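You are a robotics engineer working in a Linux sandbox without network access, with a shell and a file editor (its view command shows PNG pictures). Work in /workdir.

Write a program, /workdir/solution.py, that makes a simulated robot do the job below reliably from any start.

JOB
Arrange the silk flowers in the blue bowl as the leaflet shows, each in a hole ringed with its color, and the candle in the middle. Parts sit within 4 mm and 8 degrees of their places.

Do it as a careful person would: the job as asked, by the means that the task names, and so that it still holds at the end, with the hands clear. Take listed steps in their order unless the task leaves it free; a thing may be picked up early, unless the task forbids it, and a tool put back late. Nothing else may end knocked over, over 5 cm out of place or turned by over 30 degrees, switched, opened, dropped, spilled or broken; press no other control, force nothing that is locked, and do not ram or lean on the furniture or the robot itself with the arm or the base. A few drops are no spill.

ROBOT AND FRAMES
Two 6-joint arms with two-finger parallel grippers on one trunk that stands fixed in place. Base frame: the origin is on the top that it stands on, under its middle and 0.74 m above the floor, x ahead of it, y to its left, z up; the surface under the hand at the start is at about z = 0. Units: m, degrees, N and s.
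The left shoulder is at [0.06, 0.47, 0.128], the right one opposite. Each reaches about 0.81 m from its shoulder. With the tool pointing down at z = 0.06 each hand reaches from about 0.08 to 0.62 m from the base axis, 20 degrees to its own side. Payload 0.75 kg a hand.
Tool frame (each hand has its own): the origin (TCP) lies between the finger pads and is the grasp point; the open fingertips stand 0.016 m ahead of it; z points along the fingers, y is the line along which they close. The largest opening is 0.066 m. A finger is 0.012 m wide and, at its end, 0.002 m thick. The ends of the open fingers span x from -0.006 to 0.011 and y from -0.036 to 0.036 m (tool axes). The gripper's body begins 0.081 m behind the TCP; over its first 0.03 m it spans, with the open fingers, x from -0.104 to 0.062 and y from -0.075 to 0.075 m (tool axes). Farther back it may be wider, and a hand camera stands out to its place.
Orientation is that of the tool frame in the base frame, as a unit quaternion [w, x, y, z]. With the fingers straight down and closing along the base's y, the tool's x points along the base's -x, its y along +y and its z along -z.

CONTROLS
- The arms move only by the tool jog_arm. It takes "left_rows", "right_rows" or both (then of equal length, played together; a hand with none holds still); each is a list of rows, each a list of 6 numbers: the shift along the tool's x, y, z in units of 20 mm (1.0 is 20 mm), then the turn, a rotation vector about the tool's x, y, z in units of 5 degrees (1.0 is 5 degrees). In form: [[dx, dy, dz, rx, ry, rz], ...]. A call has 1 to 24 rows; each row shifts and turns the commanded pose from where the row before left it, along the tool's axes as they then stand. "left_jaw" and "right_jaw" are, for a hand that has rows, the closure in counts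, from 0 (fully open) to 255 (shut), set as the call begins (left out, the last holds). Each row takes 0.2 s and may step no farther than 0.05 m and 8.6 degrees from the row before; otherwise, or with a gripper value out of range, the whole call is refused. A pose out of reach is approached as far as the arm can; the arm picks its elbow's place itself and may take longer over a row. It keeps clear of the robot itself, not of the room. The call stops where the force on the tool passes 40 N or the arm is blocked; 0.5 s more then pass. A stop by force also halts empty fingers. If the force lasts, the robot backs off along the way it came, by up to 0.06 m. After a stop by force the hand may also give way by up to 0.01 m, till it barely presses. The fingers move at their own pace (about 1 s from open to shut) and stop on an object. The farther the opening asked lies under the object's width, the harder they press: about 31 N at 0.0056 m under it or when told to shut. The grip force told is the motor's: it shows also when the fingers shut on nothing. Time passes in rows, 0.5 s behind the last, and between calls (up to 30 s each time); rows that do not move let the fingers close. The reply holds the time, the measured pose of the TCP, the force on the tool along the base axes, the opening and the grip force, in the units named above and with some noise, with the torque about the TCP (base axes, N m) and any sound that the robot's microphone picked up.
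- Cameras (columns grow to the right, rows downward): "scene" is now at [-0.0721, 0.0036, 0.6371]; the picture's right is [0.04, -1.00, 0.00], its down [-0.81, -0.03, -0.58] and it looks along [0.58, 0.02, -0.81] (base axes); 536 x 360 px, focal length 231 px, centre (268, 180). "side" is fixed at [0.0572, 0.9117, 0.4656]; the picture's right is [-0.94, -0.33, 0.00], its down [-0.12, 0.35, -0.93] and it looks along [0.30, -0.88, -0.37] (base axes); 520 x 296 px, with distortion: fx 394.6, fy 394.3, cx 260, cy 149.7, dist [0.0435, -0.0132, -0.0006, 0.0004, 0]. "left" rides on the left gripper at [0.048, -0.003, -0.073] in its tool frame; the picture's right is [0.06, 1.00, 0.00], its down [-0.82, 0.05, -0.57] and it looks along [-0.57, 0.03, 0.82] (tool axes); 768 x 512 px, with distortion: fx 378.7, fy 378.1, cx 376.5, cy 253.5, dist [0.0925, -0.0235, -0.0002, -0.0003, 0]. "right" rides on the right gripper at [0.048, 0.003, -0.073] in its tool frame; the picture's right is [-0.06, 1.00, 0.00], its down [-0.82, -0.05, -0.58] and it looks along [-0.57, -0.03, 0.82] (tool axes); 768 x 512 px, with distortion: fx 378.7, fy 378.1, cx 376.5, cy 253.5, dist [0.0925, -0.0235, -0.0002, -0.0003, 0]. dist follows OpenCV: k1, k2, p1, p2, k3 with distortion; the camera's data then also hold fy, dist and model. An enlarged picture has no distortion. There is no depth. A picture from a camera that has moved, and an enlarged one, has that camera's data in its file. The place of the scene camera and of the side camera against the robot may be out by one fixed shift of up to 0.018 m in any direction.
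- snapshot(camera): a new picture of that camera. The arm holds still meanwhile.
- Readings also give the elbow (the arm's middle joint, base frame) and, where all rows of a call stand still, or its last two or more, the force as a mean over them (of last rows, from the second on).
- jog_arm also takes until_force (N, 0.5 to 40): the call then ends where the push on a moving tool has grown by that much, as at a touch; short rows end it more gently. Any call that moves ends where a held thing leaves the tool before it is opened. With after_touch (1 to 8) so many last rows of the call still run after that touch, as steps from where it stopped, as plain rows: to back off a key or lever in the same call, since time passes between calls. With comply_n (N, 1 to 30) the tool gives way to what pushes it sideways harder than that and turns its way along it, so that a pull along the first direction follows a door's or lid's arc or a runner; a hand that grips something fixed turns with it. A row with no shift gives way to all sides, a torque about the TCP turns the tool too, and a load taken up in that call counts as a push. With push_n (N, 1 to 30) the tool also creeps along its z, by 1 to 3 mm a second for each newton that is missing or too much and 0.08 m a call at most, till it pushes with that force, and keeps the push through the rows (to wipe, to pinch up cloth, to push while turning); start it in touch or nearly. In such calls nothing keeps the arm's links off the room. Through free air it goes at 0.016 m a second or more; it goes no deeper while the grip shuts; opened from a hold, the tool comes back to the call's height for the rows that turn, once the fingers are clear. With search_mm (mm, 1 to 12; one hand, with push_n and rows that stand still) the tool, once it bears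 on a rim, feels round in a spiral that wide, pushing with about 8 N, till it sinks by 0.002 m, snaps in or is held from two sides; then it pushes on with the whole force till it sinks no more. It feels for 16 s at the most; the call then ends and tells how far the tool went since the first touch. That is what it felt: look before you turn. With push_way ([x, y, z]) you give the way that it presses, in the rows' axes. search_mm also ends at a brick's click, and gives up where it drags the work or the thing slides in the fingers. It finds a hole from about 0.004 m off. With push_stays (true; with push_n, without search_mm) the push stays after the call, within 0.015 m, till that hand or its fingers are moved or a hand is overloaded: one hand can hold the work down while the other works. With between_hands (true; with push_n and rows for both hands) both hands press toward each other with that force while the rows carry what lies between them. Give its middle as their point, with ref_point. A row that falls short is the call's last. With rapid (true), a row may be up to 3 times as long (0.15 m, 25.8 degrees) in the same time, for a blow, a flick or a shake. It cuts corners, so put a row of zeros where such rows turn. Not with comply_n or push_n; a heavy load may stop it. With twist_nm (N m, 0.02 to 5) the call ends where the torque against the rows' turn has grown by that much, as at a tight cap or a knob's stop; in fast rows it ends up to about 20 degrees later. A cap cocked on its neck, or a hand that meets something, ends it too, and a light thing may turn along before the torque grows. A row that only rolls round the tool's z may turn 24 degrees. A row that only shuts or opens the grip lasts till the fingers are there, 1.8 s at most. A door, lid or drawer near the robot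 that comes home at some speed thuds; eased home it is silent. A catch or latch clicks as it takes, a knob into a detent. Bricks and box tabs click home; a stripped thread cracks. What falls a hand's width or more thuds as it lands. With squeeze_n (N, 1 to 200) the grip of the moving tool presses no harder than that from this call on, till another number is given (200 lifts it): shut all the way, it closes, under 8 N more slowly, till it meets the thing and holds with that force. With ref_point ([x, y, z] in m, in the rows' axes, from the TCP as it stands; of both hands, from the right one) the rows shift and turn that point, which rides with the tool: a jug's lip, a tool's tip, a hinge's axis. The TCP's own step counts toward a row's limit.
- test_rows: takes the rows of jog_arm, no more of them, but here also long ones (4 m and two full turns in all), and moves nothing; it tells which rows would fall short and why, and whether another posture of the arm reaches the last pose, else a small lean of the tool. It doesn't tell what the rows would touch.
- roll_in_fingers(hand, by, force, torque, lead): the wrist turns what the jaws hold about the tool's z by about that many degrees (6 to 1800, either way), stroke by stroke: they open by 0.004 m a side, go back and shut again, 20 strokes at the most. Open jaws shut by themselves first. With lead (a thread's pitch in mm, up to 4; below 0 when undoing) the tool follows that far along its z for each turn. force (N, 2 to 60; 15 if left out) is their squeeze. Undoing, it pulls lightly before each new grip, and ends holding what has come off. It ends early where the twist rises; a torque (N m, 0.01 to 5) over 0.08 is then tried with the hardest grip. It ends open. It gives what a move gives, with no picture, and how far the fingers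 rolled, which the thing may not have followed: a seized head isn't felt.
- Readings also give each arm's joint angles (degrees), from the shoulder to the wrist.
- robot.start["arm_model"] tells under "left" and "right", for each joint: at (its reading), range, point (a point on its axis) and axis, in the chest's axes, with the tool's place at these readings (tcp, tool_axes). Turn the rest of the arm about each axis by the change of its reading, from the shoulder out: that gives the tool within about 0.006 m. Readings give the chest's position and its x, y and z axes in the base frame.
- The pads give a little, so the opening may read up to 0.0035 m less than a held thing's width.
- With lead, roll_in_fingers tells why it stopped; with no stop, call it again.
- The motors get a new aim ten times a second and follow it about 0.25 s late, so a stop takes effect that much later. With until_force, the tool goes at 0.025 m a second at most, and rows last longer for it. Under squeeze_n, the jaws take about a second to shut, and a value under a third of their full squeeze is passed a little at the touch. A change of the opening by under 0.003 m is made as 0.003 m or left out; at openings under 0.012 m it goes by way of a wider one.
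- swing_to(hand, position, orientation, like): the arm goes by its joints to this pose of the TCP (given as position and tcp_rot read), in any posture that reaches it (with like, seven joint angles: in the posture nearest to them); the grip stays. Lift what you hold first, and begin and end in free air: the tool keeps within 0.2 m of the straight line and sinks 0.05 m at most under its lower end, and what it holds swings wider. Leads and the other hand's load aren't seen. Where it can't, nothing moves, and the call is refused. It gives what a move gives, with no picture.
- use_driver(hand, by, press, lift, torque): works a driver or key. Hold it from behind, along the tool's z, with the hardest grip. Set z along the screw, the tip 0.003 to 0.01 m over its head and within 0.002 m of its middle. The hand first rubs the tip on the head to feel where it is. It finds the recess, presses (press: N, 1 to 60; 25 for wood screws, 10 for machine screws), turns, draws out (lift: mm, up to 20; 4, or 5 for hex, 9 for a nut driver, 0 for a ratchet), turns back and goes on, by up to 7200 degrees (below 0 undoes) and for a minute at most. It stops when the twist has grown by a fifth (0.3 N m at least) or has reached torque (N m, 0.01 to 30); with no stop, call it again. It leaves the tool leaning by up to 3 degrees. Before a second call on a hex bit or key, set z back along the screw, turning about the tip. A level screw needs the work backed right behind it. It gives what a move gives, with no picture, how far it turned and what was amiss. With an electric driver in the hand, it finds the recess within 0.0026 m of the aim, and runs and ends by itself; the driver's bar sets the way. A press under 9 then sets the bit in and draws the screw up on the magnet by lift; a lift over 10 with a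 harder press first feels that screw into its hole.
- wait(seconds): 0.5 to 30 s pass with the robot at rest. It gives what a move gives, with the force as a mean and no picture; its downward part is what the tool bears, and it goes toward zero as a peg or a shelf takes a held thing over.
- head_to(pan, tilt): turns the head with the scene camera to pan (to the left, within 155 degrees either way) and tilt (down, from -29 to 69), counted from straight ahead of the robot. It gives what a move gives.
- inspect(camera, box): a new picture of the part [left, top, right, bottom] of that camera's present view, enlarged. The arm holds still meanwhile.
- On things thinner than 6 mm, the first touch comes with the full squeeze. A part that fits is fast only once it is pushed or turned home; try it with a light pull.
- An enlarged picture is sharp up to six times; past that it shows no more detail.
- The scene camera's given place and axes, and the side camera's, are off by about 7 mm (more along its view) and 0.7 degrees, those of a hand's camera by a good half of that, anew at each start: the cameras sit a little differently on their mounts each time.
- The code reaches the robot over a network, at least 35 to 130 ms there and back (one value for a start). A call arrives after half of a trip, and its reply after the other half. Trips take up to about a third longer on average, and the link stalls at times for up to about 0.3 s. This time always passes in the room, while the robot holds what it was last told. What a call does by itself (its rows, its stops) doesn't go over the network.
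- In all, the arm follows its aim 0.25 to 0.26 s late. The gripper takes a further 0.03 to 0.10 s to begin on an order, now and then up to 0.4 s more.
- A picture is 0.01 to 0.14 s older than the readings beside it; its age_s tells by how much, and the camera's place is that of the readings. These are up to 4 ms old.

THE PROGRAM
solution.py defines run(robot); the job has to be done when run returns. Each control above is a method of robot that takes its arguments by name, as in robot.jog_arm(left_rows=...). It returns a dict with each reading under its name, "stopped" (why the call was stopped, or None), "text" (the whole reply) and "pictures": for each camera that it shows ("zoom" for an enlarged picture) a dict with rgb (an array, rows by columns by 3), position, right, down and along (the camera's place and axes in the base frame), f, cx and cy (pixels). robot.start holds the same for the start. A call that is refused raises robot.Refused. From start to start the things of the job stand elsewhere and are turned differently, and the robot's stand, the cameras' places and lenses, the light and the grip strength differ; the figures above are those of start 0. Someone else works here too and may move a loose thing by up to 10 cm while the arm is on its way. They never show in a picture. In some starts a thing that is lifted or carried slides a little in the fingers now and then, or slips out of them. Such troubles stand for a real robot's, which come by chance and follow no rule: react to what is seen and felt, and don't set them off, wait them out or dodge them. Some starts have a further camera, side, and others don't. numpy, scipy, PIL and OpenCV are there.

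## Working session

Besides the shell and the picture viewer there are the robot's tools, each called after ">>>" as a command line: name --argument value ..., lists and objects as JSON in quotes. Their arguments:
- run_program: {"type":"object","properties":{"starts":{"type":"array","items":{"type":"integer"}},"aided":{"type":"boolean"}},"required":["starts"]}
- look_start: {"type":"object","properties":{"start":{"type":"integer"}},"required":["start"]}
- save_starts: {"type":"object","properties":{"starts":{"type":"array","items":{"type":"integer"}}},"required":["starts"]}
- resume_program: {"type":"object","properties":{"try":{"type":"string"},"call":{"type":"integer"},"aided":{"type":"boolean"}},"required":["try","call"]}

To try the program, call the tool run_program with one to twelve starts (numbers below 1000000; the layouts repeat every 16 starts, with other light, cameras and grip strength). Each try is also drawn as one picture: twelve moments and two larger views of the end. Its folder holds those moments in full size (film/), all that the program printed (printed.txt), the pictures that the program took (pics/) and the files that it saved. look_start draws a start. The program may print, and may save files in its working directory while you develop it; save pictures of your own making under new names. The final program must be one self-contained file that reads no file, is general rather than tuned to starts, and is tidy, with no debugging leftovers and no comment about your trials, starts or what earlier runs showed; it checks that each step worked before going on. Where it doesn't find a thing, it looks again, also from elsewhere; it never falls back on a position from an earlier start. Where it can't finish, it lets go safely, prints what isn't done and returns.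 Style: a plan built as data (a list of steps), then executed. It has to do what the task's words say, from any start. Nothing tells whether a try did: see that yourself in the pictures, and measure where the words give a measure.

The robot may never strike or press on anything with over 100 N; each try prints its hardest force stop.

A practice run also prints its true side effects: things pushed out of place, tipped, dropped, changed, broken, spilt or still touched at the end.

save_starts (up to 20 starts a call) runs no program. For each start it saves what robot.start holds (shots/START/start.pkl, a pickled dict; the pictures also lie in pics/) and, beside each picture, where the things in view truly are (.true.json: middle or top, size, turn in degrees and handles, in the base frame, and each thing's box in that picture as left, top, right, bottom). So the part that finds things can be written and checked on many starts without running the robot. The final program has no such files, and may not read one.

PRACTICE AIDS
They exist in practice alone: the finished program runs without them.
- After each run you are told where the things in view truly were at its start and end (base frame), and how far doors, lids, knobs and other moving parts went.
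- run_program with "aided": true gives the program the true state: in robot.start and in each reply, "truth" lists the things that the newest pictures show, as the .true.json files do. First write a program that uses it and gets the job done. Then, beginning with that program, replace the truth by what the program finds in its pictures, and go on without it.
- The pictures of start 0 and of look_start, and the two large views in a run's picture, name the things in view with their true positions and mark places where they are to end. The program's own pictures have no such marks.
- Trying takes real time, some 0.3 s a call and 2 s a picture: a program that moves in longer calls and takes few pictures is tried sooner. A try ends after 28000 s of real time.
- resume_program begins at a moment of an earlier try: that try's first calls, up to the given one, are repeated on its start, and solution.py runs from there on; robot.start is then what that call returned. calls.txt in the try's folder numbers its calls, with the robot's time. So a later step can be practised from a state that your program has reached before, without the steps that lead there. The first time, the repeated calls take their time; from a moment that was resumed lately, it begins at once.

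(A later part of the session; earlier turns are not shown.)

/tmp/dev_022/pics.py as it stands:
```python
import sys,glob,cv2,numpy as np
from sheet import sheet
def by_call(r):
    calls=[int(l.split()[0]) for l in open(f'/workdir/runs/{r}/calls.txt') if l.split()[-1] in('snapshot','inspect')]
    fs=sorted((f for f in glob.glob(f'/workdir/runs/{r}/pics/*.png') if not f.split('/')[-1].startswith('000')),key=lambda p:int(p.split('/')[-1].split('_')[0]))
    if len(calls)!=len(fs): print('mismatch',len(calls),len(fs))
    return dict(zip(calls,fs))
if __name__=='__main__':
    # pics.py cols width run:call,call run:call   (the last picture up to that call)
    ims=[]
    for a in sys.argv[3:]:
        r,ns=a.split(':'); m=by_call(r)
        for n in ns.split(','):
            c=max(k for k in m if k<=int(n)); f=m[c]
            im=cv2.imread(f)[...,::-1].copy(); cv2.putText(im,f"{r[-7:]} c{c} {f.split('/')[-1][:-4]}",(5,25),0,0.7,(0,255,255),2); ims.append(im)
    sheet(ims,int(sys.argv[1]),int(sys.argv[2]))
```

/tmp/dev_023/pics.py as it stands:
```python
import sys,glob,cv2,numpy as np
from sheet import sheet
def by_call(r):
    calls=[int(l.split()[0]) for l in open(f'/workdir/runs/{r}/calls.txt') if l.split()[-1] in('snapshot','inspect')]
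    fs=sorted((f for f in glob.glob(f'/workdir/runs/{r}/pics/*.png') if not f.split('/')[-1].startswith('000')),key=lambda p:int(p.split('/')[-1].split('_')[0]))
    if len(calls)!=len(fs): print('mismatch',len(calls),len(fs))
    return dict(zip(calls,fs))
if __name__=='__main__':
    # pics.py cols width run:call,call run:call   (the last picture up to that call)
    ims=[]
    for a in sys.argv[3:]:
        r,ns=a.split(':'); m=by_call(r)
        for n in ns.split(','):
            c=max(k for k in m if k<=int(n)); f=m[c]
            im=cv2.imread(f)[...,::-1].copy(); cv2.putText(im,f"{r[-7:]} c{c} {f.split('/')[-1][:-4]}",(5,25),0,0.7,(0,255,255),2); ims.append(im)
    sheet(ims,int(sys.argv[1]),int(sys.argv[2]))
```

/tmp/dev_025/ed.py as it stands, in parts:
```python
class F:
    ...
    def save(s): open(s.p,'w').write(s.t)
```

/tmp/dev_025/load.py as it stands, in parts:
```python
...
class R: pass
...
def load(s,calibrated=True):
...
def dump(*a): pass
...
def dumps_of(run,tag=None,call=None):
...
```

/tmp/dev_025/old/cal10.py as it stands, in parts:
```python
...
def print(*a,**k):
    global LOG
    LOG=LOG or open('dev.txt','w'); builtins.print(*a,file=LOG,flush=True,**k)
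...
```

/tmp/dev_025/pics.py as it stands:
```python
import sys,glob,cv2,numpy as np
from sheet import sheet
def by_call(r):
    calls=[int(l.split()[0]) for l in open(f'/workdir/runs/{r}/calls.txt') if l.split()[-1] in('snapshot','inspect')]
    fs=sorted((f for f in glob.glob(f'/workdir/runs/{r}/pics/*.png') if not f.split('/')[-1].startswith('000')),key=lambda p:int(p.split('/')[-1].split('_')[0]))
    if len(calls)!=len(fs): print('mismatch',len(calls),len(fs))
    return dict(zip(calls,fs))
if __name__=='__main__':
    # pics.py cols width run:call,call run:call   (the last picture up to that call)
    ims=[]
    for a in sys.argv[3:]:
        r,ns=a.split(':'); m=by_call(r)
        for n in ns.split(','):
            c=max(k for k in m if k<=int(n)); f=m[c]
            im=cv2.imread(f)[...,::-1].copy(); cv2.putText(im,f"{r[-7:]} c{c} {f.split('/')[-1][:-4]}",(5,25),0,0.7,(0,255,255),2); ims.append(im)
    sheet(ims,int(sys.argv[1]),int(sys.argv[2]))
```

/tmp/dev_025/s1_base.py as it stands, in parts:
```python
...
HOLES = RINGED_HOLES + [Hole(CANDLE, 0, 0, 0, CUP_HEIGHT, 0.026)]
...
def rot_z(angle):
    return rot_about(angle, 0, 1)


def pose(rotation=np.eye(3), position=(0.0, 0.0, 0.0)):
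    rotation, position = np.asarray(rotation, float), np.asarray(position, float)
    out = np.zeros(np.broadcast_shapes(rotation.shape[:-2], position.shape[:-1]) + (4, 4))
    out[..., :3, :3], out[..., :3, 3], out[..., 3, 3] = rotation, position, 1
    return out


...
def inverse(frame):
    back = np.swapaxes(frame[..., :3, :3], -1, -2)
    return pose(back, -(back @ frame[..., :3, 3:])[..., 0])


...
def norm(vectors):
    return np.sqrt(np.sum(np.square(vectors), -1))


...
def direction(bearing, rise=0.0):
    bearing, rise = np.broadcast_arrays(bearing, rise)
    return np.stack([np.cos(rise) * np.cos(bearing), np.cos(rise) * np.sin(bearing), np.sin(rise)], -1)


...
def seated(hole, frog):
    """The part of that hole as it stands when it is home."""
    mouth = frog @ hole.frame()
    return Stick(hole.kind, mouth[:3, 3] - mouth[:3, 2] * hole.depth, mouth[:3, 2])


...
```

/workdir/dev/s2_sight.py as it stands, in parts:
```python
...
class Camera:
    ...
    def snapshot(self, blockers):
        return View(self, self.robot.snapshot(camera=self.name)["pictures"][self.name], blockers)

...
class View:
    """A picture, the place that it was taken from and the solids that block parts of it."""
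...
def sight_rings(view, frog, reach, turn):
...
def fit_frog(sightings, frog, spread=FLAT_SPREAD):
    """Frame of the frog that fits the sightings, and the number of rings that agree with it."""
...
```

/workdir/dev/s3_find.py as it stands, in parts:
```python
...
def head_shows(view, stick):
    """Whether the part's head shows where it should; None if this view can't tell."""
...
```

```bash
cd /workdir/dev; cat s5_plan.py; cat s9_dev.py; cat mkresume.py
```

```text
# ---------------------------------------------------------------- choosing how to take and to put a part

ROLLS = pose(rot_z(np.radians(np.arange(0, 360, 10))))
BACK_OFF = np.array([0.0, 0.025, 0.05])    # along the tool, from a part that the open fingers are round
OVER_MOUTH = 0.035                         # a part starts on its way into a hole this far over it
GOOD_ENOUGH = 5.0                          # least score of a pick and a put together, of 8 at best


@dataclass(frozen=True)
class Hold:
    """A way to hold a part."""
    kind: Kind
    at: float        # where along the part
    lean: float      # angle between the tool and the part's axis; above zero the stem points to the camera's side
    ahead: float     # how much nearer to the fingertips than usual
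    radius: float
    width: float     # opening that should be read
    cost: float

    @property
    def point(self):
        return PAD + self.ahead * UP

    def held(self):
        """The part in the tool's frame."""
        axis = rot_y(np.radians(self.lean)) @ -UP
        return Stick(self.kind, self.point - axis * self.at, axis)


def head_holds(kind):
    """Holds with which a part can be put into its hole."""
    return [Hold(kind, kind.head, lean, ahead, kind.head_radius, kind.grip_width,
                 abs(abs(lean) - 45) / 100 + 0.2 * (lean < 0) + 80 * ahead)
            for ahead in (0.0, max(0.005, 0.016 - kind.head_radius)) for lean in (45, 60, 75, 90, 30, 20, -30, -45, -60, -75, -90)]


def other_holds(kind):
    """Holds that only serve to move a part."""
    by_stem = [Hold(kind, at, lean, 0.007, kind.stem_radius + 0.003, 1.85 * kind.stem_radius,
                    1 + abs(abs(lean) - 90) / 100 + 5 * (kind.bare - at))
               for at in np.arange(kind.bare - 0.012, 0.012, -0.018) for lean in (90, -90, 65, -65, 115, -115)]
    return [Hold(kind, kind.head, -120, 0.002, kind.head_radius, kind.grip_width, 0.7)] + by_stem


def tools_at(frames, held):
    """Tool poses that bring the held part into those frames, with the hand on the side of their x axis."""
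    return frames @ inverse(frame_along(held.tip, held.axis, -UP))


def shifted(tools, shifts):
    return pose(position=shifts) @ tools[..., None, :, :]


def backed(tools, distances):
    return tools[..., None, :, :] @ shift(z=-np.asarray(distances))


def rate(arm, strokes, radius, hard, soft=()):
    """How roomy each stroke is for a hand that is just open round that radius. Soft solids may be brushed."""
    q = arm.backward(strokes)
    room, scores = stroke_room(q), np.full(len(q), -np.inf)
    keep = np.flatnonzero((room > 2) & (strokes[:, 0, 2, 2] < 0.1))
    if len(keep):
        hand = hand_balls(2 * radius + 0.003)
        hard_gap, soft_gap = (arm.clearance(q[keep], hand, solids, 4).min(-1) for solids in (hard, soft))
        score = 1.5 * ramp(hard_gap, 0, 0.015) + 1.5 * ramp(soft_gap, -0.01, 0.012) + ramp(room[keep], 0, 14)
        scores[keep] = np.where((hard_gap > 0.0015) & (soft_gap > -0.008), score, -np.inf)
    return scores


def best_opening(tool, radius, solids):
    """The opening that leaves the fingers as much room inside as outside."""
    def room(opening):
        balls = hand_balls(opening)
        return min(opening / 2 - radius, np.min(gaps(apply(tool, balls[:, :3]), solids) - balls[:, 3]))

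    return min(FULL_OPENING, max(2 * radius + np.arange(0.004, 0.021, 0.002), key=room))


def way_out(stick, solids):
    """Shifts that take the part up, after a slide from under whatever is over it."""
    slides = [np.zeros(3)]
    if stick.axis[2] < 0.8:
        slides += [direction(bearing) * far + 0.002 * UP for bearing, far in zip(*grid(np.arange(16) * np.pi / 8, (0.025, 0.05, 0.09)))]
    balls = stick.balls(30) + (0, 0, 0, 0.002)

    def trouble(slide):
        shifts = np.vstack([np.linspace(0, slide, 13)[1:], slide + np.outer(np.arange(1, 17) * 0.004, UP)])
        overlap = np.maximum(balls[:, 3] - gaps(balls[:, :3] + shifts[:, None], solids), 0)
        return np.sum(overlap.max(-1) * norm(np.diff(shifts, axis=0, prepend=0))) + 0.0015 * norm(slide)

    slide = min(slides, key=trouble)
    return np.array([slide, slide + 0.04 * UP, slide + 0.08 * UP])


@dataclass
class Stroke:
    """The best of several strokes: its score and the tool's pose at the part."""
    score: float
    tool: np.ndarray


def best_stroke(scores, tools):
    return Stroke(scores.max(), tools[scores.argmax()])


@dataclass
class Errand:
    """Which arm takes which part, and how. Without a hole, the part is only moved to where it can be taken better."""
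    stick: Stick
    arm: Arm
    hold: Hold
    tool: np.ndarray
    hole: Hole = None


class Planner(Cell):
    def hard_solids(self, arm):
        return self.table.built_solids() + self.surroundings(arm)

    def plan_pick(self, arm, hold, stick, out):
        tools = tools_at(stick.frame() @ ROLLS, hold.held())
        strokes = np.concatenate([backed(tools, BACK_OFF[::-1]), shifted(tools, out)], 1)
        sunk = max(0, stick.kind.head_radius + 0.001 - stick.head[2])    # it can't be: the table is that much lower there
        scores = rate(arm, shift(z=sunk) @ strokes, hold.radius, self.hard_solids(arm), self.table.loose_solids(without=stick))
        return best_stroke(scores - np.abs(tools[:, 2, 1]), tools)

    def plan_put(self, arm, held, radius, hole, table=None):
        """The tool's pose is the one with the part's lower end at the hole's mouth."""
        table = table or self.table
        mouth = table.frog @ hole.frame()
        tools, axis = tools_at(mouth @ ROLLS, held), mouth[:3, 2]
        going_in = shifted(tools, np.outer([OVER_MOUTH, 0, -hole.depth - 0.003], axis))
        strokes = np.concatenate([going_in, backed(going_in[:, -1], BACK_OFF[1:])], 1)
        return best_stroke(rate(arm, strokes, radius, table.solids() + self.surroundings(arm)), tools)

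    def plan_errand(self, sticks, whim, like=None):
        """The best next errand for those parts; they are shared out among the holes so that few need be moved first."""
        kind, table = sticks[0].kind, self.table
        outs = [way_out(stick, table.built_solids() + table.loose_solids(without=stick)) for stick in sticks]

        def plan_picks(holds):
            ways = [(arm, hold) for arm in self.arms for hold in holds]
            picks = [[self.plan_pick(arm, hold, stick, out) for arm, hold in ways] for stick, out in zip(sticks, outs)]
            scores = np.array([[pick.score - 10 * norm(out[0]) for pick in row] for row, out in zip(picks, outs)])
            scores += [0.5 * (arm is (like and like.arm)) - hold.cost for arm, hold in ways] + RNG.normal(0, whim, scores.shape)
            return ways, picks, scores

        ways, picks, taking = plan_picks(head_holds(kind))
        holes = table.empty(kind)
        putting = np.array([[self.plan_put(arm, hold.held(), hold.radius, hole).score + 0.5 * (hole is (like and like.hole))
                             for arm, hold in ways] for hole in holes])
        both = taking[:, None] + putting
        best = both.max(-1)
        log('  plan', kind.name, 'take', taking.max(-1).round(1), 'put', putting.max(-1).round(1), 'both', best.round(1).tolist())  #DEV
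        s, h = max(zip(*linear_sum_assignment(np.maximum(best, 0), maximize=True)), key=lambda pair: best[pair])
        if best[s, h] > GOOD_ENOUGH:
            w = both[s, h].argmax()
            return Errand(sticks[s], *ways[w], picks[s][w].tool, holes[h])
        ways, picks, taking = plan_picks(head_holds(kind) + other_holds(kind))
        s, w = np.unravel_index(taking.argmax(), taking.shape)
        if np.isinf(taking[s, w]):
            raise Setback(f"no hand can get at a {kind.name}")
        return Errand(sticks[s], *ways[w], picks[s][w].tool)

    def plan_lay_down(self, arm, held, radius):
        """Tool pose that lays the held part on a free place, best on one from which it can go straight into a hole.

        Where the fingers would meet the table first, the part's head is let go from a little higher.
        """
        kind, count = held.kind, 1500
        axes = direction(RNG.uniform(0, 2 * np.pi, count), np.radians(kind.lying_slope))
        tips = RNG.uniform((0.08, -0.42, 0), (0.5, 0.45, 0), (count, 3)) - axes * (1, 1, 0) * kind.head
        tips[:, 2] = kind.stem_radius + 0.002
        points = tips[:, None] + axes[:, None] * np.linspace(0, kind.length, 8)[:, None]
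        free = gaps(points, self.obstacles(arm)).min(-1) - kind.head_radius
        on_table = np.all((points[..., :2] > TABLE_LOW + 0.06) & (points[..., :2] < TABLE_HIGH - 0.06), (1, 2))
        keep = np.flatnonzero((free > 0.015) & on_table)[:400]
        frames = frame_along(tips[keep], axes[keep])

        def rate_there(arm, tools, radius):
            strokes = np.concatenate([shifted(tools, [0.08 * UP]), backed(tools, BACK_OFF)], 1)
            return rate(arm, strokes, radius, self.obstacles(arm))

        def put_score(way):
            arm, hold = way
            return max(self.plan_put(arm, hold.held(), hold.radius, hole).score for hole in self.table.empty(kind)) - hold.cost

        ways = sorted(((put_score(way), *way) for way in product(self.arms, head_holds(kind))), key=lambda way: -way[0])
        onward = np.max([rate_there(a, tools_at(frames, hold.held()), hold.radius) + score for score, a, hold in ways[:24]], 0)
        for raised in np.radians([0, 2, 5, 10, 18, 30]):
            tools = tools_at(frames @ pose(rot_y(raised)), held)
            scores = rate_there(arm, tools, radius) + np.maximum(onward, 0) + ramp(free[keep], 0, 0.05)
            if np.isfinite(scores).sum() > 3:
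                return best_stroke(scores, tools).tool
        raise Setback(f"there is no place to lay the {kind.name} down")

    def plan_frog_aside(self, arm, held):
        """Tool pose that stands the held frog on a free place near by."""
        places = RNG.uniform((0.1, -0.4, FROG_HEIGHT), (0.5, 0.45, FROG_HEIGHT), (600, 3))
        free = gaps(places, self.obstacles(arm), 0.2) - FROG_RADIUS
        tools = pose(rot_z(RNG.uniform(0, 2 * np.pi, len(places))), places) @ inverse(held)
        strokes = np.concatenate([shifted(tools, [0.08 * UP]), backed(tools, BACK_OFF)], 1)
        scores = rate(arm, strokes, CUP_RADIUS, self.obstacles(arm)) + 8 * ramp(free, 0, 0.03) - 4 * norm(places - arm.tool[:3, 3])
        if not np.isfinite(scores).any():
            raise Setback("there is no place to stand the frog on")
        return best_stroke(scores, tools).tool

    def access(self, turn):
        """How well the arms would get at all holes of the frog if it sat in the bowl with that turn."""
        scores = []
        for hole in RINGED_HOLES:
            earlier = [other for other in RINGED_HOLES if KINDS.index(other.kind) < KINDS.index(hole.kind)]
            table = replace(self.table, frog=pose(rot_z(turn), np.r_[self.table.bowl, SEATED_HEIGHT]), loose=[], filled=earlier)
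            scores.append([max(0, *(self.plan_put(arm, hold.held(), hold.radius, hole, table).score for hold in head_holds(hole.kind)[:3]))
                           for arm in self.arms])
        return 2 * np.max(scores, 1).min() + np.mean(scores)

    def plan_frog(self):
        """The arm that carries the frog, its tool's pose in the frog's frame and the frog's turn in the bowl."""
        turns = np.radians(np.arange(0, 360, 15))
        access = np.tile([self.access(turn) for turn in turns[:8]], 3)
        leans = np.radians([0, 15, -15, 30, -30])
        grasps = (shift(z=0.017) @ ROLLS[:, None] @ pose(rot_y(np.pi + leans)) @ pose(position=-PAD)).reshape(-1, 4, 4)
        seats = pose(rot_z(turns), np.r_[self.table.bowl, SEATED_HEIGHT])
        without_frog, options = replace(self.table, frog=None), []
        for arm in self.arms:
            def rate_at(frog):
                strokes = np.concatenate([shifted(frog @ grasps, [0.09 * UP]), backed(frog @ grasps, BACK_OFF)], 1)
                hard = without_frog.fixed_solids() + self.surroundings(arm)
                return rate(arm, strokes, CUP_RADIUS + 0.004, hard, without_frog.loose_solids())

            scores = rate_at(self.table.frog) + [rate_at(seat) for seat in seats] + access[:, None] - 2 * np.tile(np.abs(leans), len(ROLLS))
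            t, g = np.unravel_index(scores.argmax(), scores.shape)
            options.append((scores[t, g], arm, grasps[g], turns[t]))
        score, *choice = max(options, key=lambda option: option[0])
        log('  frog plan', access[:8].round(1), score, choice[0].name, choice[1][:3, 2], np.degrees(choice[2]))  #DEV
        if np.isinf(score):
            raise Setback("no arm can carry the frog to the bowl")
        return choice


import pickle, time, builtins
np.set_printoptions(precision=4, suppress=True, linewidth=200)
LOG = open('dev.txt', 'w')
STATE = dict(calls=0, truth=[], t=0, pics=0, zooms=0)
def log(*a): builtins.print(f"[{STATE['calls']}|{STATE['calls'] + STATE['zooms']}|{STATE['t']:.0f}s]", *a, file=LOG, flush=True)
def watch(job):
    robot = job.robot
    class Spy:
        def __getattr__(self, name):
            f = getattr(robot, name)
            if name in ('start', 'Refused'): return f
            def g(**k):
                STATE['calls'] += 1
                STATE['zooms'] += name == 'inspect'
                r = f(**k)
                STATE['t'] = r.get('time_s', STATE['t'])
                if r.get('pictures'): STATE['pics'] += 1
                if r.get('truth') and r.get('pictures'): STATE['truth'] = r['truth']
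                if r.get('stopped'): log('STOPPED', r['stopped'])
                for line in r['text'].split('\n'):
                    if 'out of reach' in line: log('SHORT', line[:200])
                    if 'sound' in line or 'heard' in line: log('SOUND', line[:150])
                return r
            return g
    spy = Spy()
    for x in [job, job.head, *job.arms, *job.cameras.values()]: x.robot = spy
def true_of(stick):
    c = stick.at(stick.kind.length / 2)
    ts = [t for t in STATE['truth'] if stick.kind.name.split()[-1] in t['name']]
    if not ts: return None
    t = min(ts, key=lambda t: norm(t['centre'] - c))
    return t, (c - t['centre']) * 1000, np.degrees(np.arccos(stick.axis[2])) - t['tilt']
def log_sticks(job, tag, sticks):
    for s in sticks:
        t = true_of(s)
        log('  ', tag, s.kind.name.split()[-1][:5], 'mid', s.at(s.kind.length / 2).round(3), 'axis', s.axis.round(2), 'fit', s.fit.round(2), 'score', round(s.score), *(('ERR', t[1].round(1), 'dtilt', round(t[2], 1)) if t and tag != 'survey' else ()))
def log_seated(job, arm, hole):
    log('   seated', hole.kind.name, hole.bearing, 'frog', job.table.frog[:3, 3])
def log_trouble(t):
    import traceback
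    log('SETBACK', repr(t), '' if isinstance(t, Setback) else traceback.format_exc())

def plain(x):
    if isinstance(x, Kind): return ('#kind', KINDS.index(x))
    if isinstance(x, Hole): return ('#hole', HOLES.index(x))
    if isinstance(x, View): return ('#view', x.camera.name, x.call, x.frame, x.given, x.camera.table_tone, plain(x.blockers))
    if isinstance(x, (Cylinder, Box, Stick, Table)): return ('#obj', type(x).__name__, {k: plain(v) for k, v in x.__dict__.items()})
    if isinstance(x, (list, set)): return [plain(v) for v in x]
    return x
def dump(job, tag, views, extra=None):
    with open('dumps.pkl', 'ab') as f: pickle.dump(dict(tag=tag, call=STATE['calls'], views=plain(views), table=plain(job.table), extra=plain(extra), truth=STATE['truth'], arms=[(a.offset, a.q) for a in job.arms]), f)
def log_holders(before, after):
    for a, b in zip(before, after):
        if a is not b:
            ts = [t for t in STATE['truth'] if 'holder' in t['name']]
            log('   holder', b.middle[:2].round(3), 'moved', ((inverse(a.frame) @ b.frame)[:2, 3] * 1000).round(1), np.degrees((inverse(a.frame) @ b.frame)[1, 0]).round(1), *(['ERR', (min((b.middle - t['centre'] for t in ts), key=norm)[:2] * 1000).round(1)] if ts else []))
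# usage: mkresume.py START DUMPRUN CALL STEPNAME  -> solution.py for resume_program
exec(open('/workdir/dev/load.py').read())
import base64,subprocess
start,run,call,step=sys.argv[1:5]
d=next(dumps_of(run,'survey',int(call))); r0=robot_of(start)
f=open(f'../runs/{run}/dumps.pkl','rb')
while True:
    raw=pickle.load(f)
    if raw['tag']=='survey' and raw['call']==int(call): break
arms=[Arm(r0,n) for n in ('left','right')]; S=dict(table=raw['table'],cams={},offsets=[o for o,q in d['arms']])
for a,o in zip(arms,S['offsets']): a.offset=o
for c in [Camera(r0,a.name,a) for a in arms]+[Camera(r0,'scene')]:
    v=[v for v in raw['views'] if v[1]==c.name][0]
    e=inverse(c.locate(v[4]))@v[3]
    S['cams'][c.name]=dict(mount=c.mount,half_field=c.half_field,table_tone=c.table_tone,error=np.r_[e[:3,3],Rotation.from_matrix(e[:3,:3]).as_rotvec()])
subprocess.run(['python','build.py'])
open('../solution.py','a').write(f'''
import base64
S=pickle.loads(base64.b64decode({base64.b64encode(pickle.dumps(S))!r}))
def real(x):
    if isinstance(x,list): return [real(v) for v in x]
    if isinstance(x,tuple) and x and isinstance(x[0],str):
        if x[0]=='#kind': return KINDS[x[1]]
        if x[0]=='#hole': return HOLES[x[1]]
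        o=object.__new__(globals()[x[1]]); o.__dict__.update({{k:real(v) for k,v in x[2].items()}}); return o
    return x
def cam_init(self,robot,name,arm=None): self.robot,self.name,self.arm=robot,name,arm; self.__dict__.update(S['cams'][name])
Camera.__init__=cam_init
def run(robot):
    job=Job(robot); watch(job)
    job.table=real(S['table']); job.table.tried=set(HOLES[:3]); job.table.loose=[s for s in job.table.loose if s.kind is not MUM]
    job.table.filled=[]
    for a,o in zip(job.arms,S['offsets']): a.offset=o; a.take_bearings()
    job.stands=[None]
    job.look_again(False)
    for s in PLAN:
        if s.name=={step!r}: print(job.carry_out(s))
''')
```

```bash
cd /workdir; cat > solution.py <<'EOF'
def run(robot):
    s = robot.start
    print(s['text'][:1500])
    r = robot.wait(seconds=1)
    print(r['right_gripper_width'], r['right_gripper_force'], r['right_position'])
    robot.snapshot(camera='right')
    robot.inspect(camera='scene', box=[170, 90, 290, 171])
EOF
```

```text
(no output)
```

>>> resume_program --try "037_start144" --call 344

```text
start 144: the program ran to its end; ended at 641 s after 3 calls; force stops 0; side effects: none; picture: runs/038_start144/film.png
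truly, at the start (base frame, m): footed bowl middle [0.421, 0.144, 0.036], turned -83.0 degrees; flower frog middle [0.254, 0.382, 0.027], turned -116.0 degrees; white silk chrysanthemum middle [0.331, -0.287, 0.016], turned -130.0 degrees; red silk rose middle [0.256, -0.058, 0.013], turned -177.0 degrees; white silk chrysanthemum middle [0.519, 0.317, 0.016], turned -89.0 degrees; red silk rose middle [0.125, 0.104, 0.013], turned -104.0 degrees; white silk chrysanthemum middle [0.424, 0.289, 0.016], turned -112.0 degrees; red silk rose middle [0.504, -0.25, 0.013], turned 39.0 degrees; yellow silk tulip middle [0.521, -0.104, 0.011], turned -178.0 degrees; yellow silk tulip middle [0.418, -0.296, 0.011], turned 93.0 degrees; yellow silk tulip middle [0.234, -0.248, 0.011], turned -156.0 degrees; taper candle middle [0.434, 0.517, 0.102], turned -83.0 degrees; stem holder middle [0.31, -0.13, 0.018], turned -90.0 degrees; stem holder middle [0.42, -0.13, 0.018], turned -90.0 degrees; centerpiece leaflet middle [0.673, 0.18, 0.133], turned -87.0 degrees; stem holder middle [0.442, 0.45, 0.018], turned -83.0 degrees
truly, at the end (base frame, m): footed bowl middle [0.422, 0.145, 0.036], turned -82.0 degrees; flower frog middle [0.423, 0.146, 0.074], turned 0.0 degrees; white silk chrysanthemum middle [0.392, 0.094, 0.105], turned 86.0 degrees; red silk rose middle [0.256, -0.058, 0.013], turned -177.0 degrees; white silk chrysanthemum middle [0.483, 0.145, 0.105], turned -54.0 degrees; red silk rose middle [0.363, 0.145, 0.106], turned -47.0 degrees; white silk chrysanthemum middle [0.393, 0.198, 0.105], turned 43.0 degrees; red silk rose middle [0.455, 0.093, 0.105], turned -31.0 degrees; yellow silk tulip middle [0.521, -0.104, 0.011], turned -178.0 degrees; yellow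 silk tulip middle [0.418, -0.296, 0.011], turned 93.0 degrees; yellow silk tulip middle [0.234, -0.248, 0.011], turned -156.0 degrees; taper candle middle [0.434, 0.517, 0.102], turned -83.0 degrees; stem holder middle [0.42, -0.13, 0.018], turned -90.0 degrees; stem holder middle [0.31, -0.13, 0.018], turned -90.0 degrees; centerpiece leaflet middle [0.673, 0.18, 0.133], turned -87.0 degrees; stem holder middle [0.442, 0.45, 0.018], turned -83.0 degrees
time_s: 638.8
left_position: [0.2584, 0.4777, 0.4356]
left_tcp_rot: [0.272, -0.02, 0.962, 0.023]
left_force: [0.0, -0.5, -0.7]
left_wrist_torque: [0.0, 0.0, -0.03]
left_gripper_width: 0.0602
left_gripper_force: 0.0
left_joint angles: [1.8, -36.2, 0.0, 84.3, -4.1, 100.5, 2.2]
left_elbow: [-0.069, 0.4739, 0.4049]
right_position: [0.4371, 0.0661, 0.1549]
right_tcp_rot: [0.552, -0.316, 0.589, 0.499]
right_force: [-0.4, -0.2, 0.9]
right_wrist_torque: [0.01, 0.01, 0.02]
right_gripper_width: 0.0
right_gripper_force: 15.6
right_joint angles: [48.4, 39.0, 0.0, 90.4, 150.8, 49.8, -143.8]
right_elbow: [0.2158, -0.2941, 0.3239]
right joints allow a turn about the tool's z of: [320.0, -30.0]
chest position: [-0.0, -0.0001, 0.1279]
chest axes: [[1.0, 0.0, 0.0], [0.0, 1.0, 0.0], [0.0, 0.0, 1.0]]
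head pan, tilt: [0.0, 58.0]
stopped in row 3 (right hand): the held thing left the tool; the commanded pose is now the measured one
0.0 15.9 [0.4371, 0.0661, 0.1548]
```

```bash
cd /workdir; ls runs/038_start144/pics runs/038_start144/film; python - <<'EOF'
from PIL import Image
import glob
fs=sorted(glob.glob('/workdir/runs/038_start144/pics/*.png'))[-2:]
ims=[Image.open(f).convert('RGB') for f in fs]
ims=[i.resize((760,int(760*i.size[1]/i.size[0]))) for i in ims]
W=sum(i.size[0] for i in ims);H=max(i.size[1] for i in ims)
o=Image.new('RGB',(W,H));x=0
for i in ims:o.paste(i,(x,0));x+=i.size[0]
o.save('/tmp/a.png');print(fs)
EOF
```

```text
runs/038_start144/film:
00_0s.png
01_28s.png
02_55s.png
03_90s.png
04_124s.png
05_157s.png
06_202s.png
07_256s.png
08_329s.png
09_429s.png
10_533s.png
11_641s.png

runs/038_start144/pics:
392_right.json
392_right.png
393_zoom.json
393_zoom.png
['/workdir/runs/038_start144/pics/392_right.png', '/workdir/runs/038_start144/pics/393_zoom.png']
```

View /tmp/a.png

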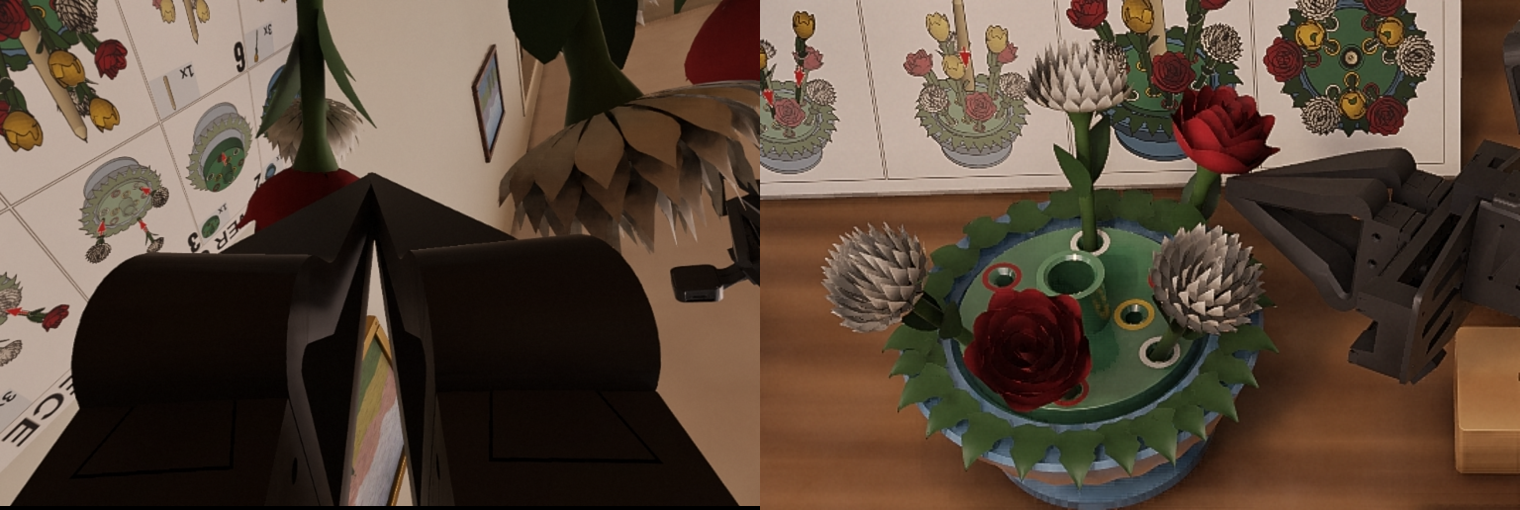

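```bash
cd /workdir/dev; cat load.py; cat ed.py; cat build.py; grep -h "track [0-2] " ../runs/03[17]_*/dev.txt | wc -l; grep -h "track " ../runs/03[17]_*/dev.txt | awk '{print $3}' | sort | uniq -c; grep -n "def head_shows" -A22 s3_find.py
```

```text
import os,pickle,time,json,sys; sys.path.insert(0,'/workdir/dev'); os.chdir('/workdir/dev')
PARTS=['s1_base.py','s2_sight.py','s3_find.py','s4_cell.py','s5_plan.py','s6_job.py']
exec(compile(''.join(open(p).read() for p in PARTS),'parts','exec'))
np.set_printoptions(precision=1,suppress=True,linewidth=190)
VERBOSE=False
def log(*a):
    if VERBOSE: print(*a)
def log_sticks(*a): pass
from sheet import sheet
class R: pass
def robot_of(s):
    r=R(); r.start=pickle.load(open(f'../shots/{s}/start.pkl','rb')); return r
def table_of(D):
    tb=Table()
    for t in D['truth']:
        p=np.array(t['centre']); n=t['name']
        if 'bowl' in n: tb.bowl=p[:2]
        elif 'frog' in n: tb.frog=pose(rot_z(np.radians(t['yaw'])),[*p[:2],0.03])
        elif 'holder' in n: tb.holders.append(Box(pose(rot_z(np.radians(t['yaw'])),p),t['size']))
        elif 'leaflet' in n: tb.leaflet=pose(rot_z(np.radians(t['yaw']+90)),[*p[:2],0])@shift(-0.0965)
    return tb
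def load(s,calibrated=True):
    D=pickle.load(open(f'../data/col{s}.pkl','rb')); r=robot_of(s)
    arms=[Arm(r,n) for n in ('left','right')]; cams={a.name:Camera(r,a.name,a) for a in arms}; cams['scene']=Camera(r,'scene')
    if calibrated:
        for a,o in zip(arms,D['offset']): a.offset=o
        for n,c in cams.items(): c.error=D['error'][n]
    V=[]
    for x in D['rec']:
        g=x['given']; v=View(cams[x['cam']],dict(rgb=cv2.imdecode(x['rgb'],1),right=g[:3,0],down=g[:3,1],along=g[:3,2],position=g[:3,3],f=x['focal'][0],fy=x['focal'][1],cx=x['centre'][0]+.5,cy=x['centre'][1]+.5,dist=x['bend']),[]); v.tag=x['tag']
        v.blockers=list(ROBOT_SOLIDS)
        for a,q,o in zip(arms,x['q'],x['opening']): v.blockers+=finger_solids(a.forward(q+a.offset),o) if a.name==x['cam'] else a.solids(q+a.offset,o)
        V.append(v)
    return D,V,table_of(D),cams

STATE=dict(calls=0)
def dump(*a): pass
def log_holders(*a): pass
def dumps_of(run,tag=None,call=None):
    from pics import by_call
    m=by_call(run); f=open(f'../runs/{run}/dumps.pkl','rb')
    def real(x):
        if isinstance(x,list): return [real(v) for v in x]
        if isinstance(x,tuple) and x and isinstance(x[0],str):
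            if x[0]=='#kind': return KINDS[x[1]]
            if x[0]=='#hole': return HOLES[x[1]]
            if x[0]=='#obj':
                o=object.__new__(globals()[x[1]]); o.__dict__.update({k:real(v) for k,v in x[2].items()}); return o
            _,name,c,frame,given,tone,bl=x
            p=m[c]; j=json.load(open(p[:-4]+'.json')); j['rgb']=cv2.imread(p)[...,::-1].copy()
            cam=R(); cam.name=name; cam.table_tone=tone; cam.locate=lambda g:frame
            v=View(cam,j,real(bl)); v.call=c; return v
        return x
    while True:
        try: d=pickle.load(f)
        except EOFError: return
        if (tag is None or d['tag']==tag) and (call is None or d['call']==call): yield {k:real(v) if k in('views','table','extra') else v for k,v in d.items()}
class F:
    def __init__(s,p): s.p='/workdir/dev/'+p; s.t=open(s.p).read()
    def rep(s,a,b):
        assert s.t.count(a)==1,(s.t.count(a),a); s.t=s.t.replace(a,b); s.save(); return s
    def between(s,a,b,new):
        i=s.t.index(a); j=s.t.index(b,i) if b else len(s.t); s.t=s.t[:i]+new+s.t[j:]; s.save(); return s
    def save(s): open(s.p,'w').write(s.t)
import sys
parts=['s1_base.py','s2_sight.py','s3_find.py','s4_cell.py','s5_plan.py','s6_job.py']
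src=''.join(open('/workdir/dev/'+p).read() for p in parts)
if 'final' in sys.argv: src=''.join(l for l in src.splitlines(True) if '#DEV' not in l)
else: src+=open('/workdir/dev/s9_dev.py').read()
compile(src,'solution.py','exec'); open('/workdir/solution.py','w').write(src); print(len(src.splitlines()),'lines')
58
     12 1
     46 2
     51 3
     64 4
     40 5
     32 6
     16 7
    157 8
      5 9
235:def head_shows(view, stick):
236-    """Whether the part's head shows where it should; None if this view can't tell."""
237-    kind = stick.kind
238-    points = stick.at(np.linspace(0.07, 0.17, 8)) if kind is CANDLE else corners(stick.head, 0.35 * kind.head_radius)
239-    values, seen = view.colour(kind.head_colour, points + unit(view.eye - points) * 0.032)
240-    log('    shows', view.camera.name, kind.name, values.mean().round(2), seen.mean(), angle_between(view.eye - stick.head, stick.axis).round())  #DEV
241-    if seen.mean() < 0.7:
242-        return None
243-    if values[seen].mean() > (0.4 if kind is CANDLE else 0.3):
244-        return True
245-    into_dark_cup = kind is TULIP and angle_between(view.eye - stick.head, stick.axis) < 40
246-    return None if into_dark_cup else False
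247-
248-
249-def views_of(views, points, share=0.3):
250-    return [view for view in views if view.colour("green", np.asarray(points))[1].mean() >= share]
251-
252-
253-def head_spots(views, kind, solids, low, high):
254-    """Points at which the views agree on a spot of the head's colour, the clearest first."""
255-    levels = np.r_[kind.head_radius, np.arange(0.034, 0.06 if kind is CANDLE else 0.17, 0.012)]
256-    points = np.stack(np.meshgrid(*[np.arange(a, b, 0.007) for a, b in zip(low, high)], levels, indexing="ij"), -1)
257-    votes = 0.1 * (levels == levels[0]) - 2 * points[..., 2]
```

```bash
cd /workdir/dev; cat > ttrack.py <<'EOF'
exec(open('/workdir/dev/load.py').read())
import glob,re,collections
from pics import by_call
cases=[]
for run in sorted(os.path.basename(p) for p in glob.glob('../runs/03[17]_*')):
    if run.endswith('144'): continue
    m=by_call(run)
    tr=[(int(a),int(b)) for a,b in re.findall(r'\[(\d+)\|\d+\|\d+s\]\s+track (\d)',open(f'../runs/{run}/dev.txt').read())]
    ds=list(dumps_of(run))
    sv=[d for d in ds if d['tag']=='survey' and d['table'].frog_seated]
    if not sv: continue
    v=[v for v in sv[0]['views'] if v.camera.name=='scene'][0]; err=inverse(v.given)@v.frame
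    for d in ds:
        if d['tag']=='held' and (d['call']+1) in dict(tr):
            cases.append((run,d['call']+1,m[d['call']+1],err,d['table'].frog,len(d['table'].filled),dict(tr)[d['call']+1],v.camera.table_tone))
pickle.dump(cases,open('/tmp/track_cases.pkl','wb')); print(len(cases))
EOF
python ttrack.py
cat > ttrack2.py <<'EOF'
exec(open('/workdir/dev/load.py').read())
import collections
cases=pickle.load(open('/tmp/track_cases.pkl','rb')); rng=np.random.default_rng(1)
T=collections.Counter(); t0=time.time()
for run,call,p,err,frog,nf,agree,tone in cases:
    j=json.load(open(p[:-4]+'.json')); j['rgb']=cv2.imread(p)[...,::-1].copy()
    cam=R(); cam.name='scene'; cam.table_tone=tone; cam.locate=lambda g:g@err
    v=View(cam,j,[])
    def off(f): 
        a=np.degrees(np.arctan2(*(inverse(frog)@f)[1::-1,0])); return abs((a+60)%120-60)>4 or norm((f-frog)[:2,3])>0.004
    for tag,turn in (('same',0),('turned',rng.uniform(12,45)*rng.choice([-1,1]))):
        g=frog@pose(rot_z(np.radians(turn)),[*rng.normal(0,0.001,2),0])
        f,n=fit_frog([sight_rings(v,g,0.01,6)],g)
        f2,n2=fit_frog([sight_rings(v,g,0.01,50)],g)
        T[tag,'narrow',min(n,5),'WRONG' if off(f) else 'ok']+=1
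        if n<3: T[tag,'wide',min(n2,5),'WRONG' if off(f2) else 'ok']+=1
for k in sorted(T): print(k,T[k])
print(time.time()-t0)
EOF
python ttrack2.py
```

```text
Traceback (most recent call last):
  File "/workdir/dev/ttrack.py", line 9, in <module>
    ds=list(dumps_of(run))
  File "<string>", line 41, in dumps_of
FileNotFoundError: [Errno 2] No such file or directory: '../runs/031_start131/dumps.pkl'
Traceback (most recent call last):
  File "/workdir/dev/ttrack2.py", line 3, in <module>
    cases=pickle.load(open('/tmp/track_cases.pkl','rb')); rng=np.random.default_rng(1)
                      ~~~~^^^^^^^^^^^^^^^^^^^^^^^^^^^^^
FileNotFoundError: [Errno 2] No such file or directory: '/tmp/track_cases.pkl'
```

```bash
cd /workdir/dev; sed -i "s/if run.endswith('144'): continue/if run.endswith('144') or not os.path.exists(f'..\/runs\/{run}\/dumps.pkl'): continue/" ttrack.py; python ttrack.py && python ttrack2.py
```

```text
244
('same', 'narrow', 3, 'ok') 41
('same', 'narrow', 4, 'ok') 53
('same', 'narrow', 5, 'ok') 150
('turned', 'narrow', 0, 'WRONG') 20
('turned', 'narrow', 1, 'WRONG') 196
('turned', 'narrow', 2, 'WRONG') 12
('turned', 'narrow', 2, 'ok') 16
('turned', 'wide', 2, 'ok') 1
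('turned', 'wide', 3, 'ok') 40
('turned', 'wide', 4, 'ok') 53
('turned', 'wide', 5, 'ok') 150
65.40007853507996
```

```bash
cd /workdir/dev; cat > ttrack3.py <<'EOF'
exec(open('/workdir/dev/load.py').read())
import collections
cases=pickle.load(open('/tmp/track_cases.pkl','rb')); rng=np.random.default_rng(1)
T=collections.Counter(); t0=time.time()
for run,call,p,err,frog,nf,agree,tone in cases:
    j=json.load(open(p[:-4]+'.json')); j['rgb']=cv2.imread(p)[...,::-1].copy()
    cam=R(); cam.name='scene'; cam.table_tone=tone; cam.locate=lambda g:g@err
    v=View(cam,j,[])
    def off(f): 
        a=np.degrees(np.arctan2(*(inverse(frog)@f)[1::-1,0])); return abs((a+60)%120-60)>4 or norm((f-frog)[:2,3])>0.004
    for k in range(2):
        g=frog@pose(rot_z(np.radians(rng.uniform(-20,20))),direction(rng.uniform(0,7))*rng.uniform(0.018,0.08))
        f,n=fit_frog([sight_rings(v,g,0.01,6)],g)
        f2,n2=fit_frog([sight_rings(v,g,0.01,50)],g)
        T['narrow',min(n,5),'WRONG' if off(f) else 'ok']+=1
        if n<3: T['wide',min(n2,5),'WRONG' if off(f2) else 'ok']+=1
for k in sorted(T): print(k,T[k])
print(time.time()-t0)
EOF
python ttrack3.py
```

```text
('narrow', 0, 'WRONG') 60
('narrow', 1, 'WRONG') 324
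('narrow', 2, 'WRONG') 91
('narrow', 2, 'ok') 1
('narrow', 3, 'WRONG') 12
('wide', 0, 'WRONG') 41
('wide', 1, 'WRONG') 210
('wide', 1, 'ok') 1
('wide', 2, 'WRONG') 170
('wide', 3, 'WRONG') 46
('wide', 4, 'WRONG') 8
69.21683621406555
```

```bash
cd /workdir/dev; cat > ttrack.py <<'EOF'
exec(open('/workdir/dev/load.py').read())
import glob,re,collections
from pics import by_call
cases=[]
for run in sorted(os.path.basename(p) for p in glob.glob('../runs/03[17]_*')):
    if run.endswith('144') or not os.path.exists(f'../runs/{run}/dumps.pkl'): continue
    m=by_call(run)
    tr=[(int(a),int(b)) for a,b in re.findall(r'\[(\d+)\|\d+\|\d+s\]\s+track (\d)',open(f'../runs/{run}/dev.txt').read())]
    ds=list(dumps_of(run))
    sv=[d for d in ds if d['tag']=='survey' and d['table'].frog_seated]
    if not sv: continue
    v=[v for v in sv[0]['views'] if v.camera.name=='scene'][0]; err=inverse(v.given)@v.frame
    for d in ds:
        if d['tag']=='held' and (d['call']+1) in dict(tr):
            cases.append((run,d['call']+1,m[d['call']+1],err,d['table'].frog,[HOLES.index(h) for h in d['table'].filled],d['views'][-1].blockers,v.camera.table_tone))
pickle.dump(cases,open('/tmp/track_cases.pkl','wb')); print(len(cases))
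EOF
python ttrack.py
cat > ttrack3.py <<'EOF'
exec(open('/workdir/dev/load.py').read())
import collections
cases=pickle.load(open('/tmp/track_cases.pkl','rb')); rng=np.random.default_rng(1)
out=[]
for run,call,p,err,frog,filled,bl,tone in cases:
    j=json.load(open(p[:-4]+'.json')); j['rgb']=cv2.imread(p)[...,::-1].copy()
    cam=R(); cam.name='scene'; cam.table_tone=tone; cam.locate=lambda g:g@err
    v=View(cam,j,bl)
    def off(f): 
        a=np.degrees(np.arctan2(*(inverse(frog)@f)[1::-1,0])); return abs((a+60)%120-60)>4 or norm((f-frog)[:2,3])>0.004
    for tag in ('same','turned','moved','moved'):
        g=frog@{'same':pose(),'turned':pose(rot_z(np.radians(rng.uniform(12,45)*rng.choice([-1,1])))),'moved':pose(rot_z(np.radians(rng.uniform(-20,20))),direction(rng.uniform(0,7))*rng.uniform(0.018,0.08))}[tag]
        for turn in (6,50):
            f,n=fit_frog([sight_rings(v,g,0.01,turn)],g)
            sh=[head_shows(v,seated(HOLES[h],f)) for h in filled]
            out.append((tag,turn,len(filled),n,sh.count(True),sh.count(False),off(f)))
pickle.dump(out,open('/tmp/track_out.pkl','wb'))
for tag,turn,wrong in (('same',6,False),('turned',50,False),('moved',6,True),('moved',50,True)):
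    print(tag,turn,sorted(collections.Counter((o[3],o[2],o[4],o[5]) for o in out if o[:2]==(tag,turn) and o[6]==wrong and 3<=o[3]<=4+wrong*5).items()))
EOF
python ttrack3.py
```

```text
244
same 6 [((3, 4, 3, 0), 1), ((3, 4, 4, 0), 1), ((3, 5, 4, 0), 3), ((3, 6, 4, 0), 2), ((3, 6, 5, 0), 2), ((3, 6, 6, 0), 1), ((3, 7, 4, 0), 2), ((3, 7, 5, 0), 1), ((3, 7, 6, 0), 2), ((3, 8, 4, 0), 3), ((3, 8, 5, 0), 5), ((3, 8, 6, 0), 2), ((3, 8, 7, 0), 1), ((3, 9, 4, 0), 3), ((3, 9, 5, 0), 6), ((3, 9, 6, 0), 5), ((3, 9, 7, 0), 1), ((4, 4, 3, 0), 6), ((4, 4, 4, 0), 1), ((4, 5, 3, 0), 1), ((4, 5, 4, 0), 4), ((4, 5, 5, 0), 1), ((4, 6, 4, 0), 4), ((4, 6, 5, 0), 1), ((4, 6, 6, 0), 1), ((4, 7, 4, 0), 8), ((4, 7, 5, 0), 7), ((4, 7, 7, 0), 1), ((4, 8, 4, 0), 2), ((4, 8, 5, 0), 3), ((4, 8, 6, 0), 2), ((4, 8, 7, 0), 1), ((4, 9, 5, 0), 6), ((4, 9, 6, 0), 2), ((4, 9, 7, 0), 1)]
turned 50 [((3, 4, 3, 0), 1), ((3, 4, 4, 0), 1), ((3, 5, 4, 0), 3), ((3, 6, 4, 0), 2), ((3, 6, 5, 0), 2), ((3, 6, 6, 0), 1), ((3, 7, 4, 0), 2), ((3, 7, 5, 0), 1), ((3, 7, 6, 0), 2), ((3, 8, 4, 0), 3), ((3, 8, 5, 0), 5), ((3, 8, 6, 0), 2), ((3, 9, 4, 0), 3), ((3, 9, 5, 0), 6), ((3, 9, 6, 0), 5), ((3, 9, 7, 0), 1), ((4, 4, 3, 0), 6), ((4, 4, 4, 0), 1), ((4, 5, 3, 0), 1), ((4, 5, 4, 0), 4), ((4, 5, 5, 0), 1), ((4, 6, 4, 0), 4), ((4, 6, 5, 0), 1), ((4, 6, 6, 0), 1), ((4, 7, 4, 0), 8), ((4, 7, 5, 0), 7), ((4, 7, 7, 0), 1), ((4, 8, 4, 0), 2), ((4, 8, 5, 0), 3), ((4, 8, 6, 0), 2), ((4, 8, 7, 0), 1), ((4, 9, 5, 0), 6), ((4, 9, 6, 0), 2), ((4, 9, 7, 0), 1)]
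moved 6 [((3, 0, 0, 0), 1), ((3, 1, 0, 1), 1), ((3, 2, 0, 1), 2), ((3, 2, 0, 2), 2), ((3, 3, 0, 1), 1), ((3, 3, 0, 2), 1), ((3, 3, 0, 3), 1), ((3, 4, 0, 3), 1), ((3, 4, 0, 4), 1), ((3, 5, 0, 2), 1), ((3, 5, 0, 4), 1), ((3, 6, 0, 4), 1), ((3, 6, 0, 6), 1)]
moved 50 [((3, 0, 0, 0), 9), ((3, 1, 0, 1), 10), ((3, 2, 0, 1), 3), ((3, 2, 0, 2), 4), ((3, 2, 1, 1), 2), ((3, 2, 2, 0), 2), ((3, 3, 0, 1), 3), ((3, 3, 0, 2), 1), ((3, 3, 0, 3), 1), ((3, 3, 1, 2), 1), ((3, 4, 0, 2), 1), ((3, 4, 0, 3), 2), ((3, 4, 0, 4), 1), ((3, 5, 0, 2), 1), ((3, 5, 0, 4), 2), ((3, 5, 0, 5), 1), ((3, 5, 1, 4), 1), ((3, 6, 0, 2), 1), ((3, 6, 0, 3), 1), ((3, 6, 0, 4), 2), ((3, 6, 0, 5), 1), ((3, 6, 0, 6), 1), ((3, 7, 0, 3), 2), ((3, 7, 1, 4), 1), ((3, 8, 0, 2), 1), ((3, 9, 0, 2), 1), ((3, 9, 0, 3), 2), ((4, 0, 0, 0), 1), ((4, 1, 0, 1), 5), ((4, 2, 0, 1), 2), ((4, 2, 0, 2), 2), ((4, 3, 0, 3), 2)]
```

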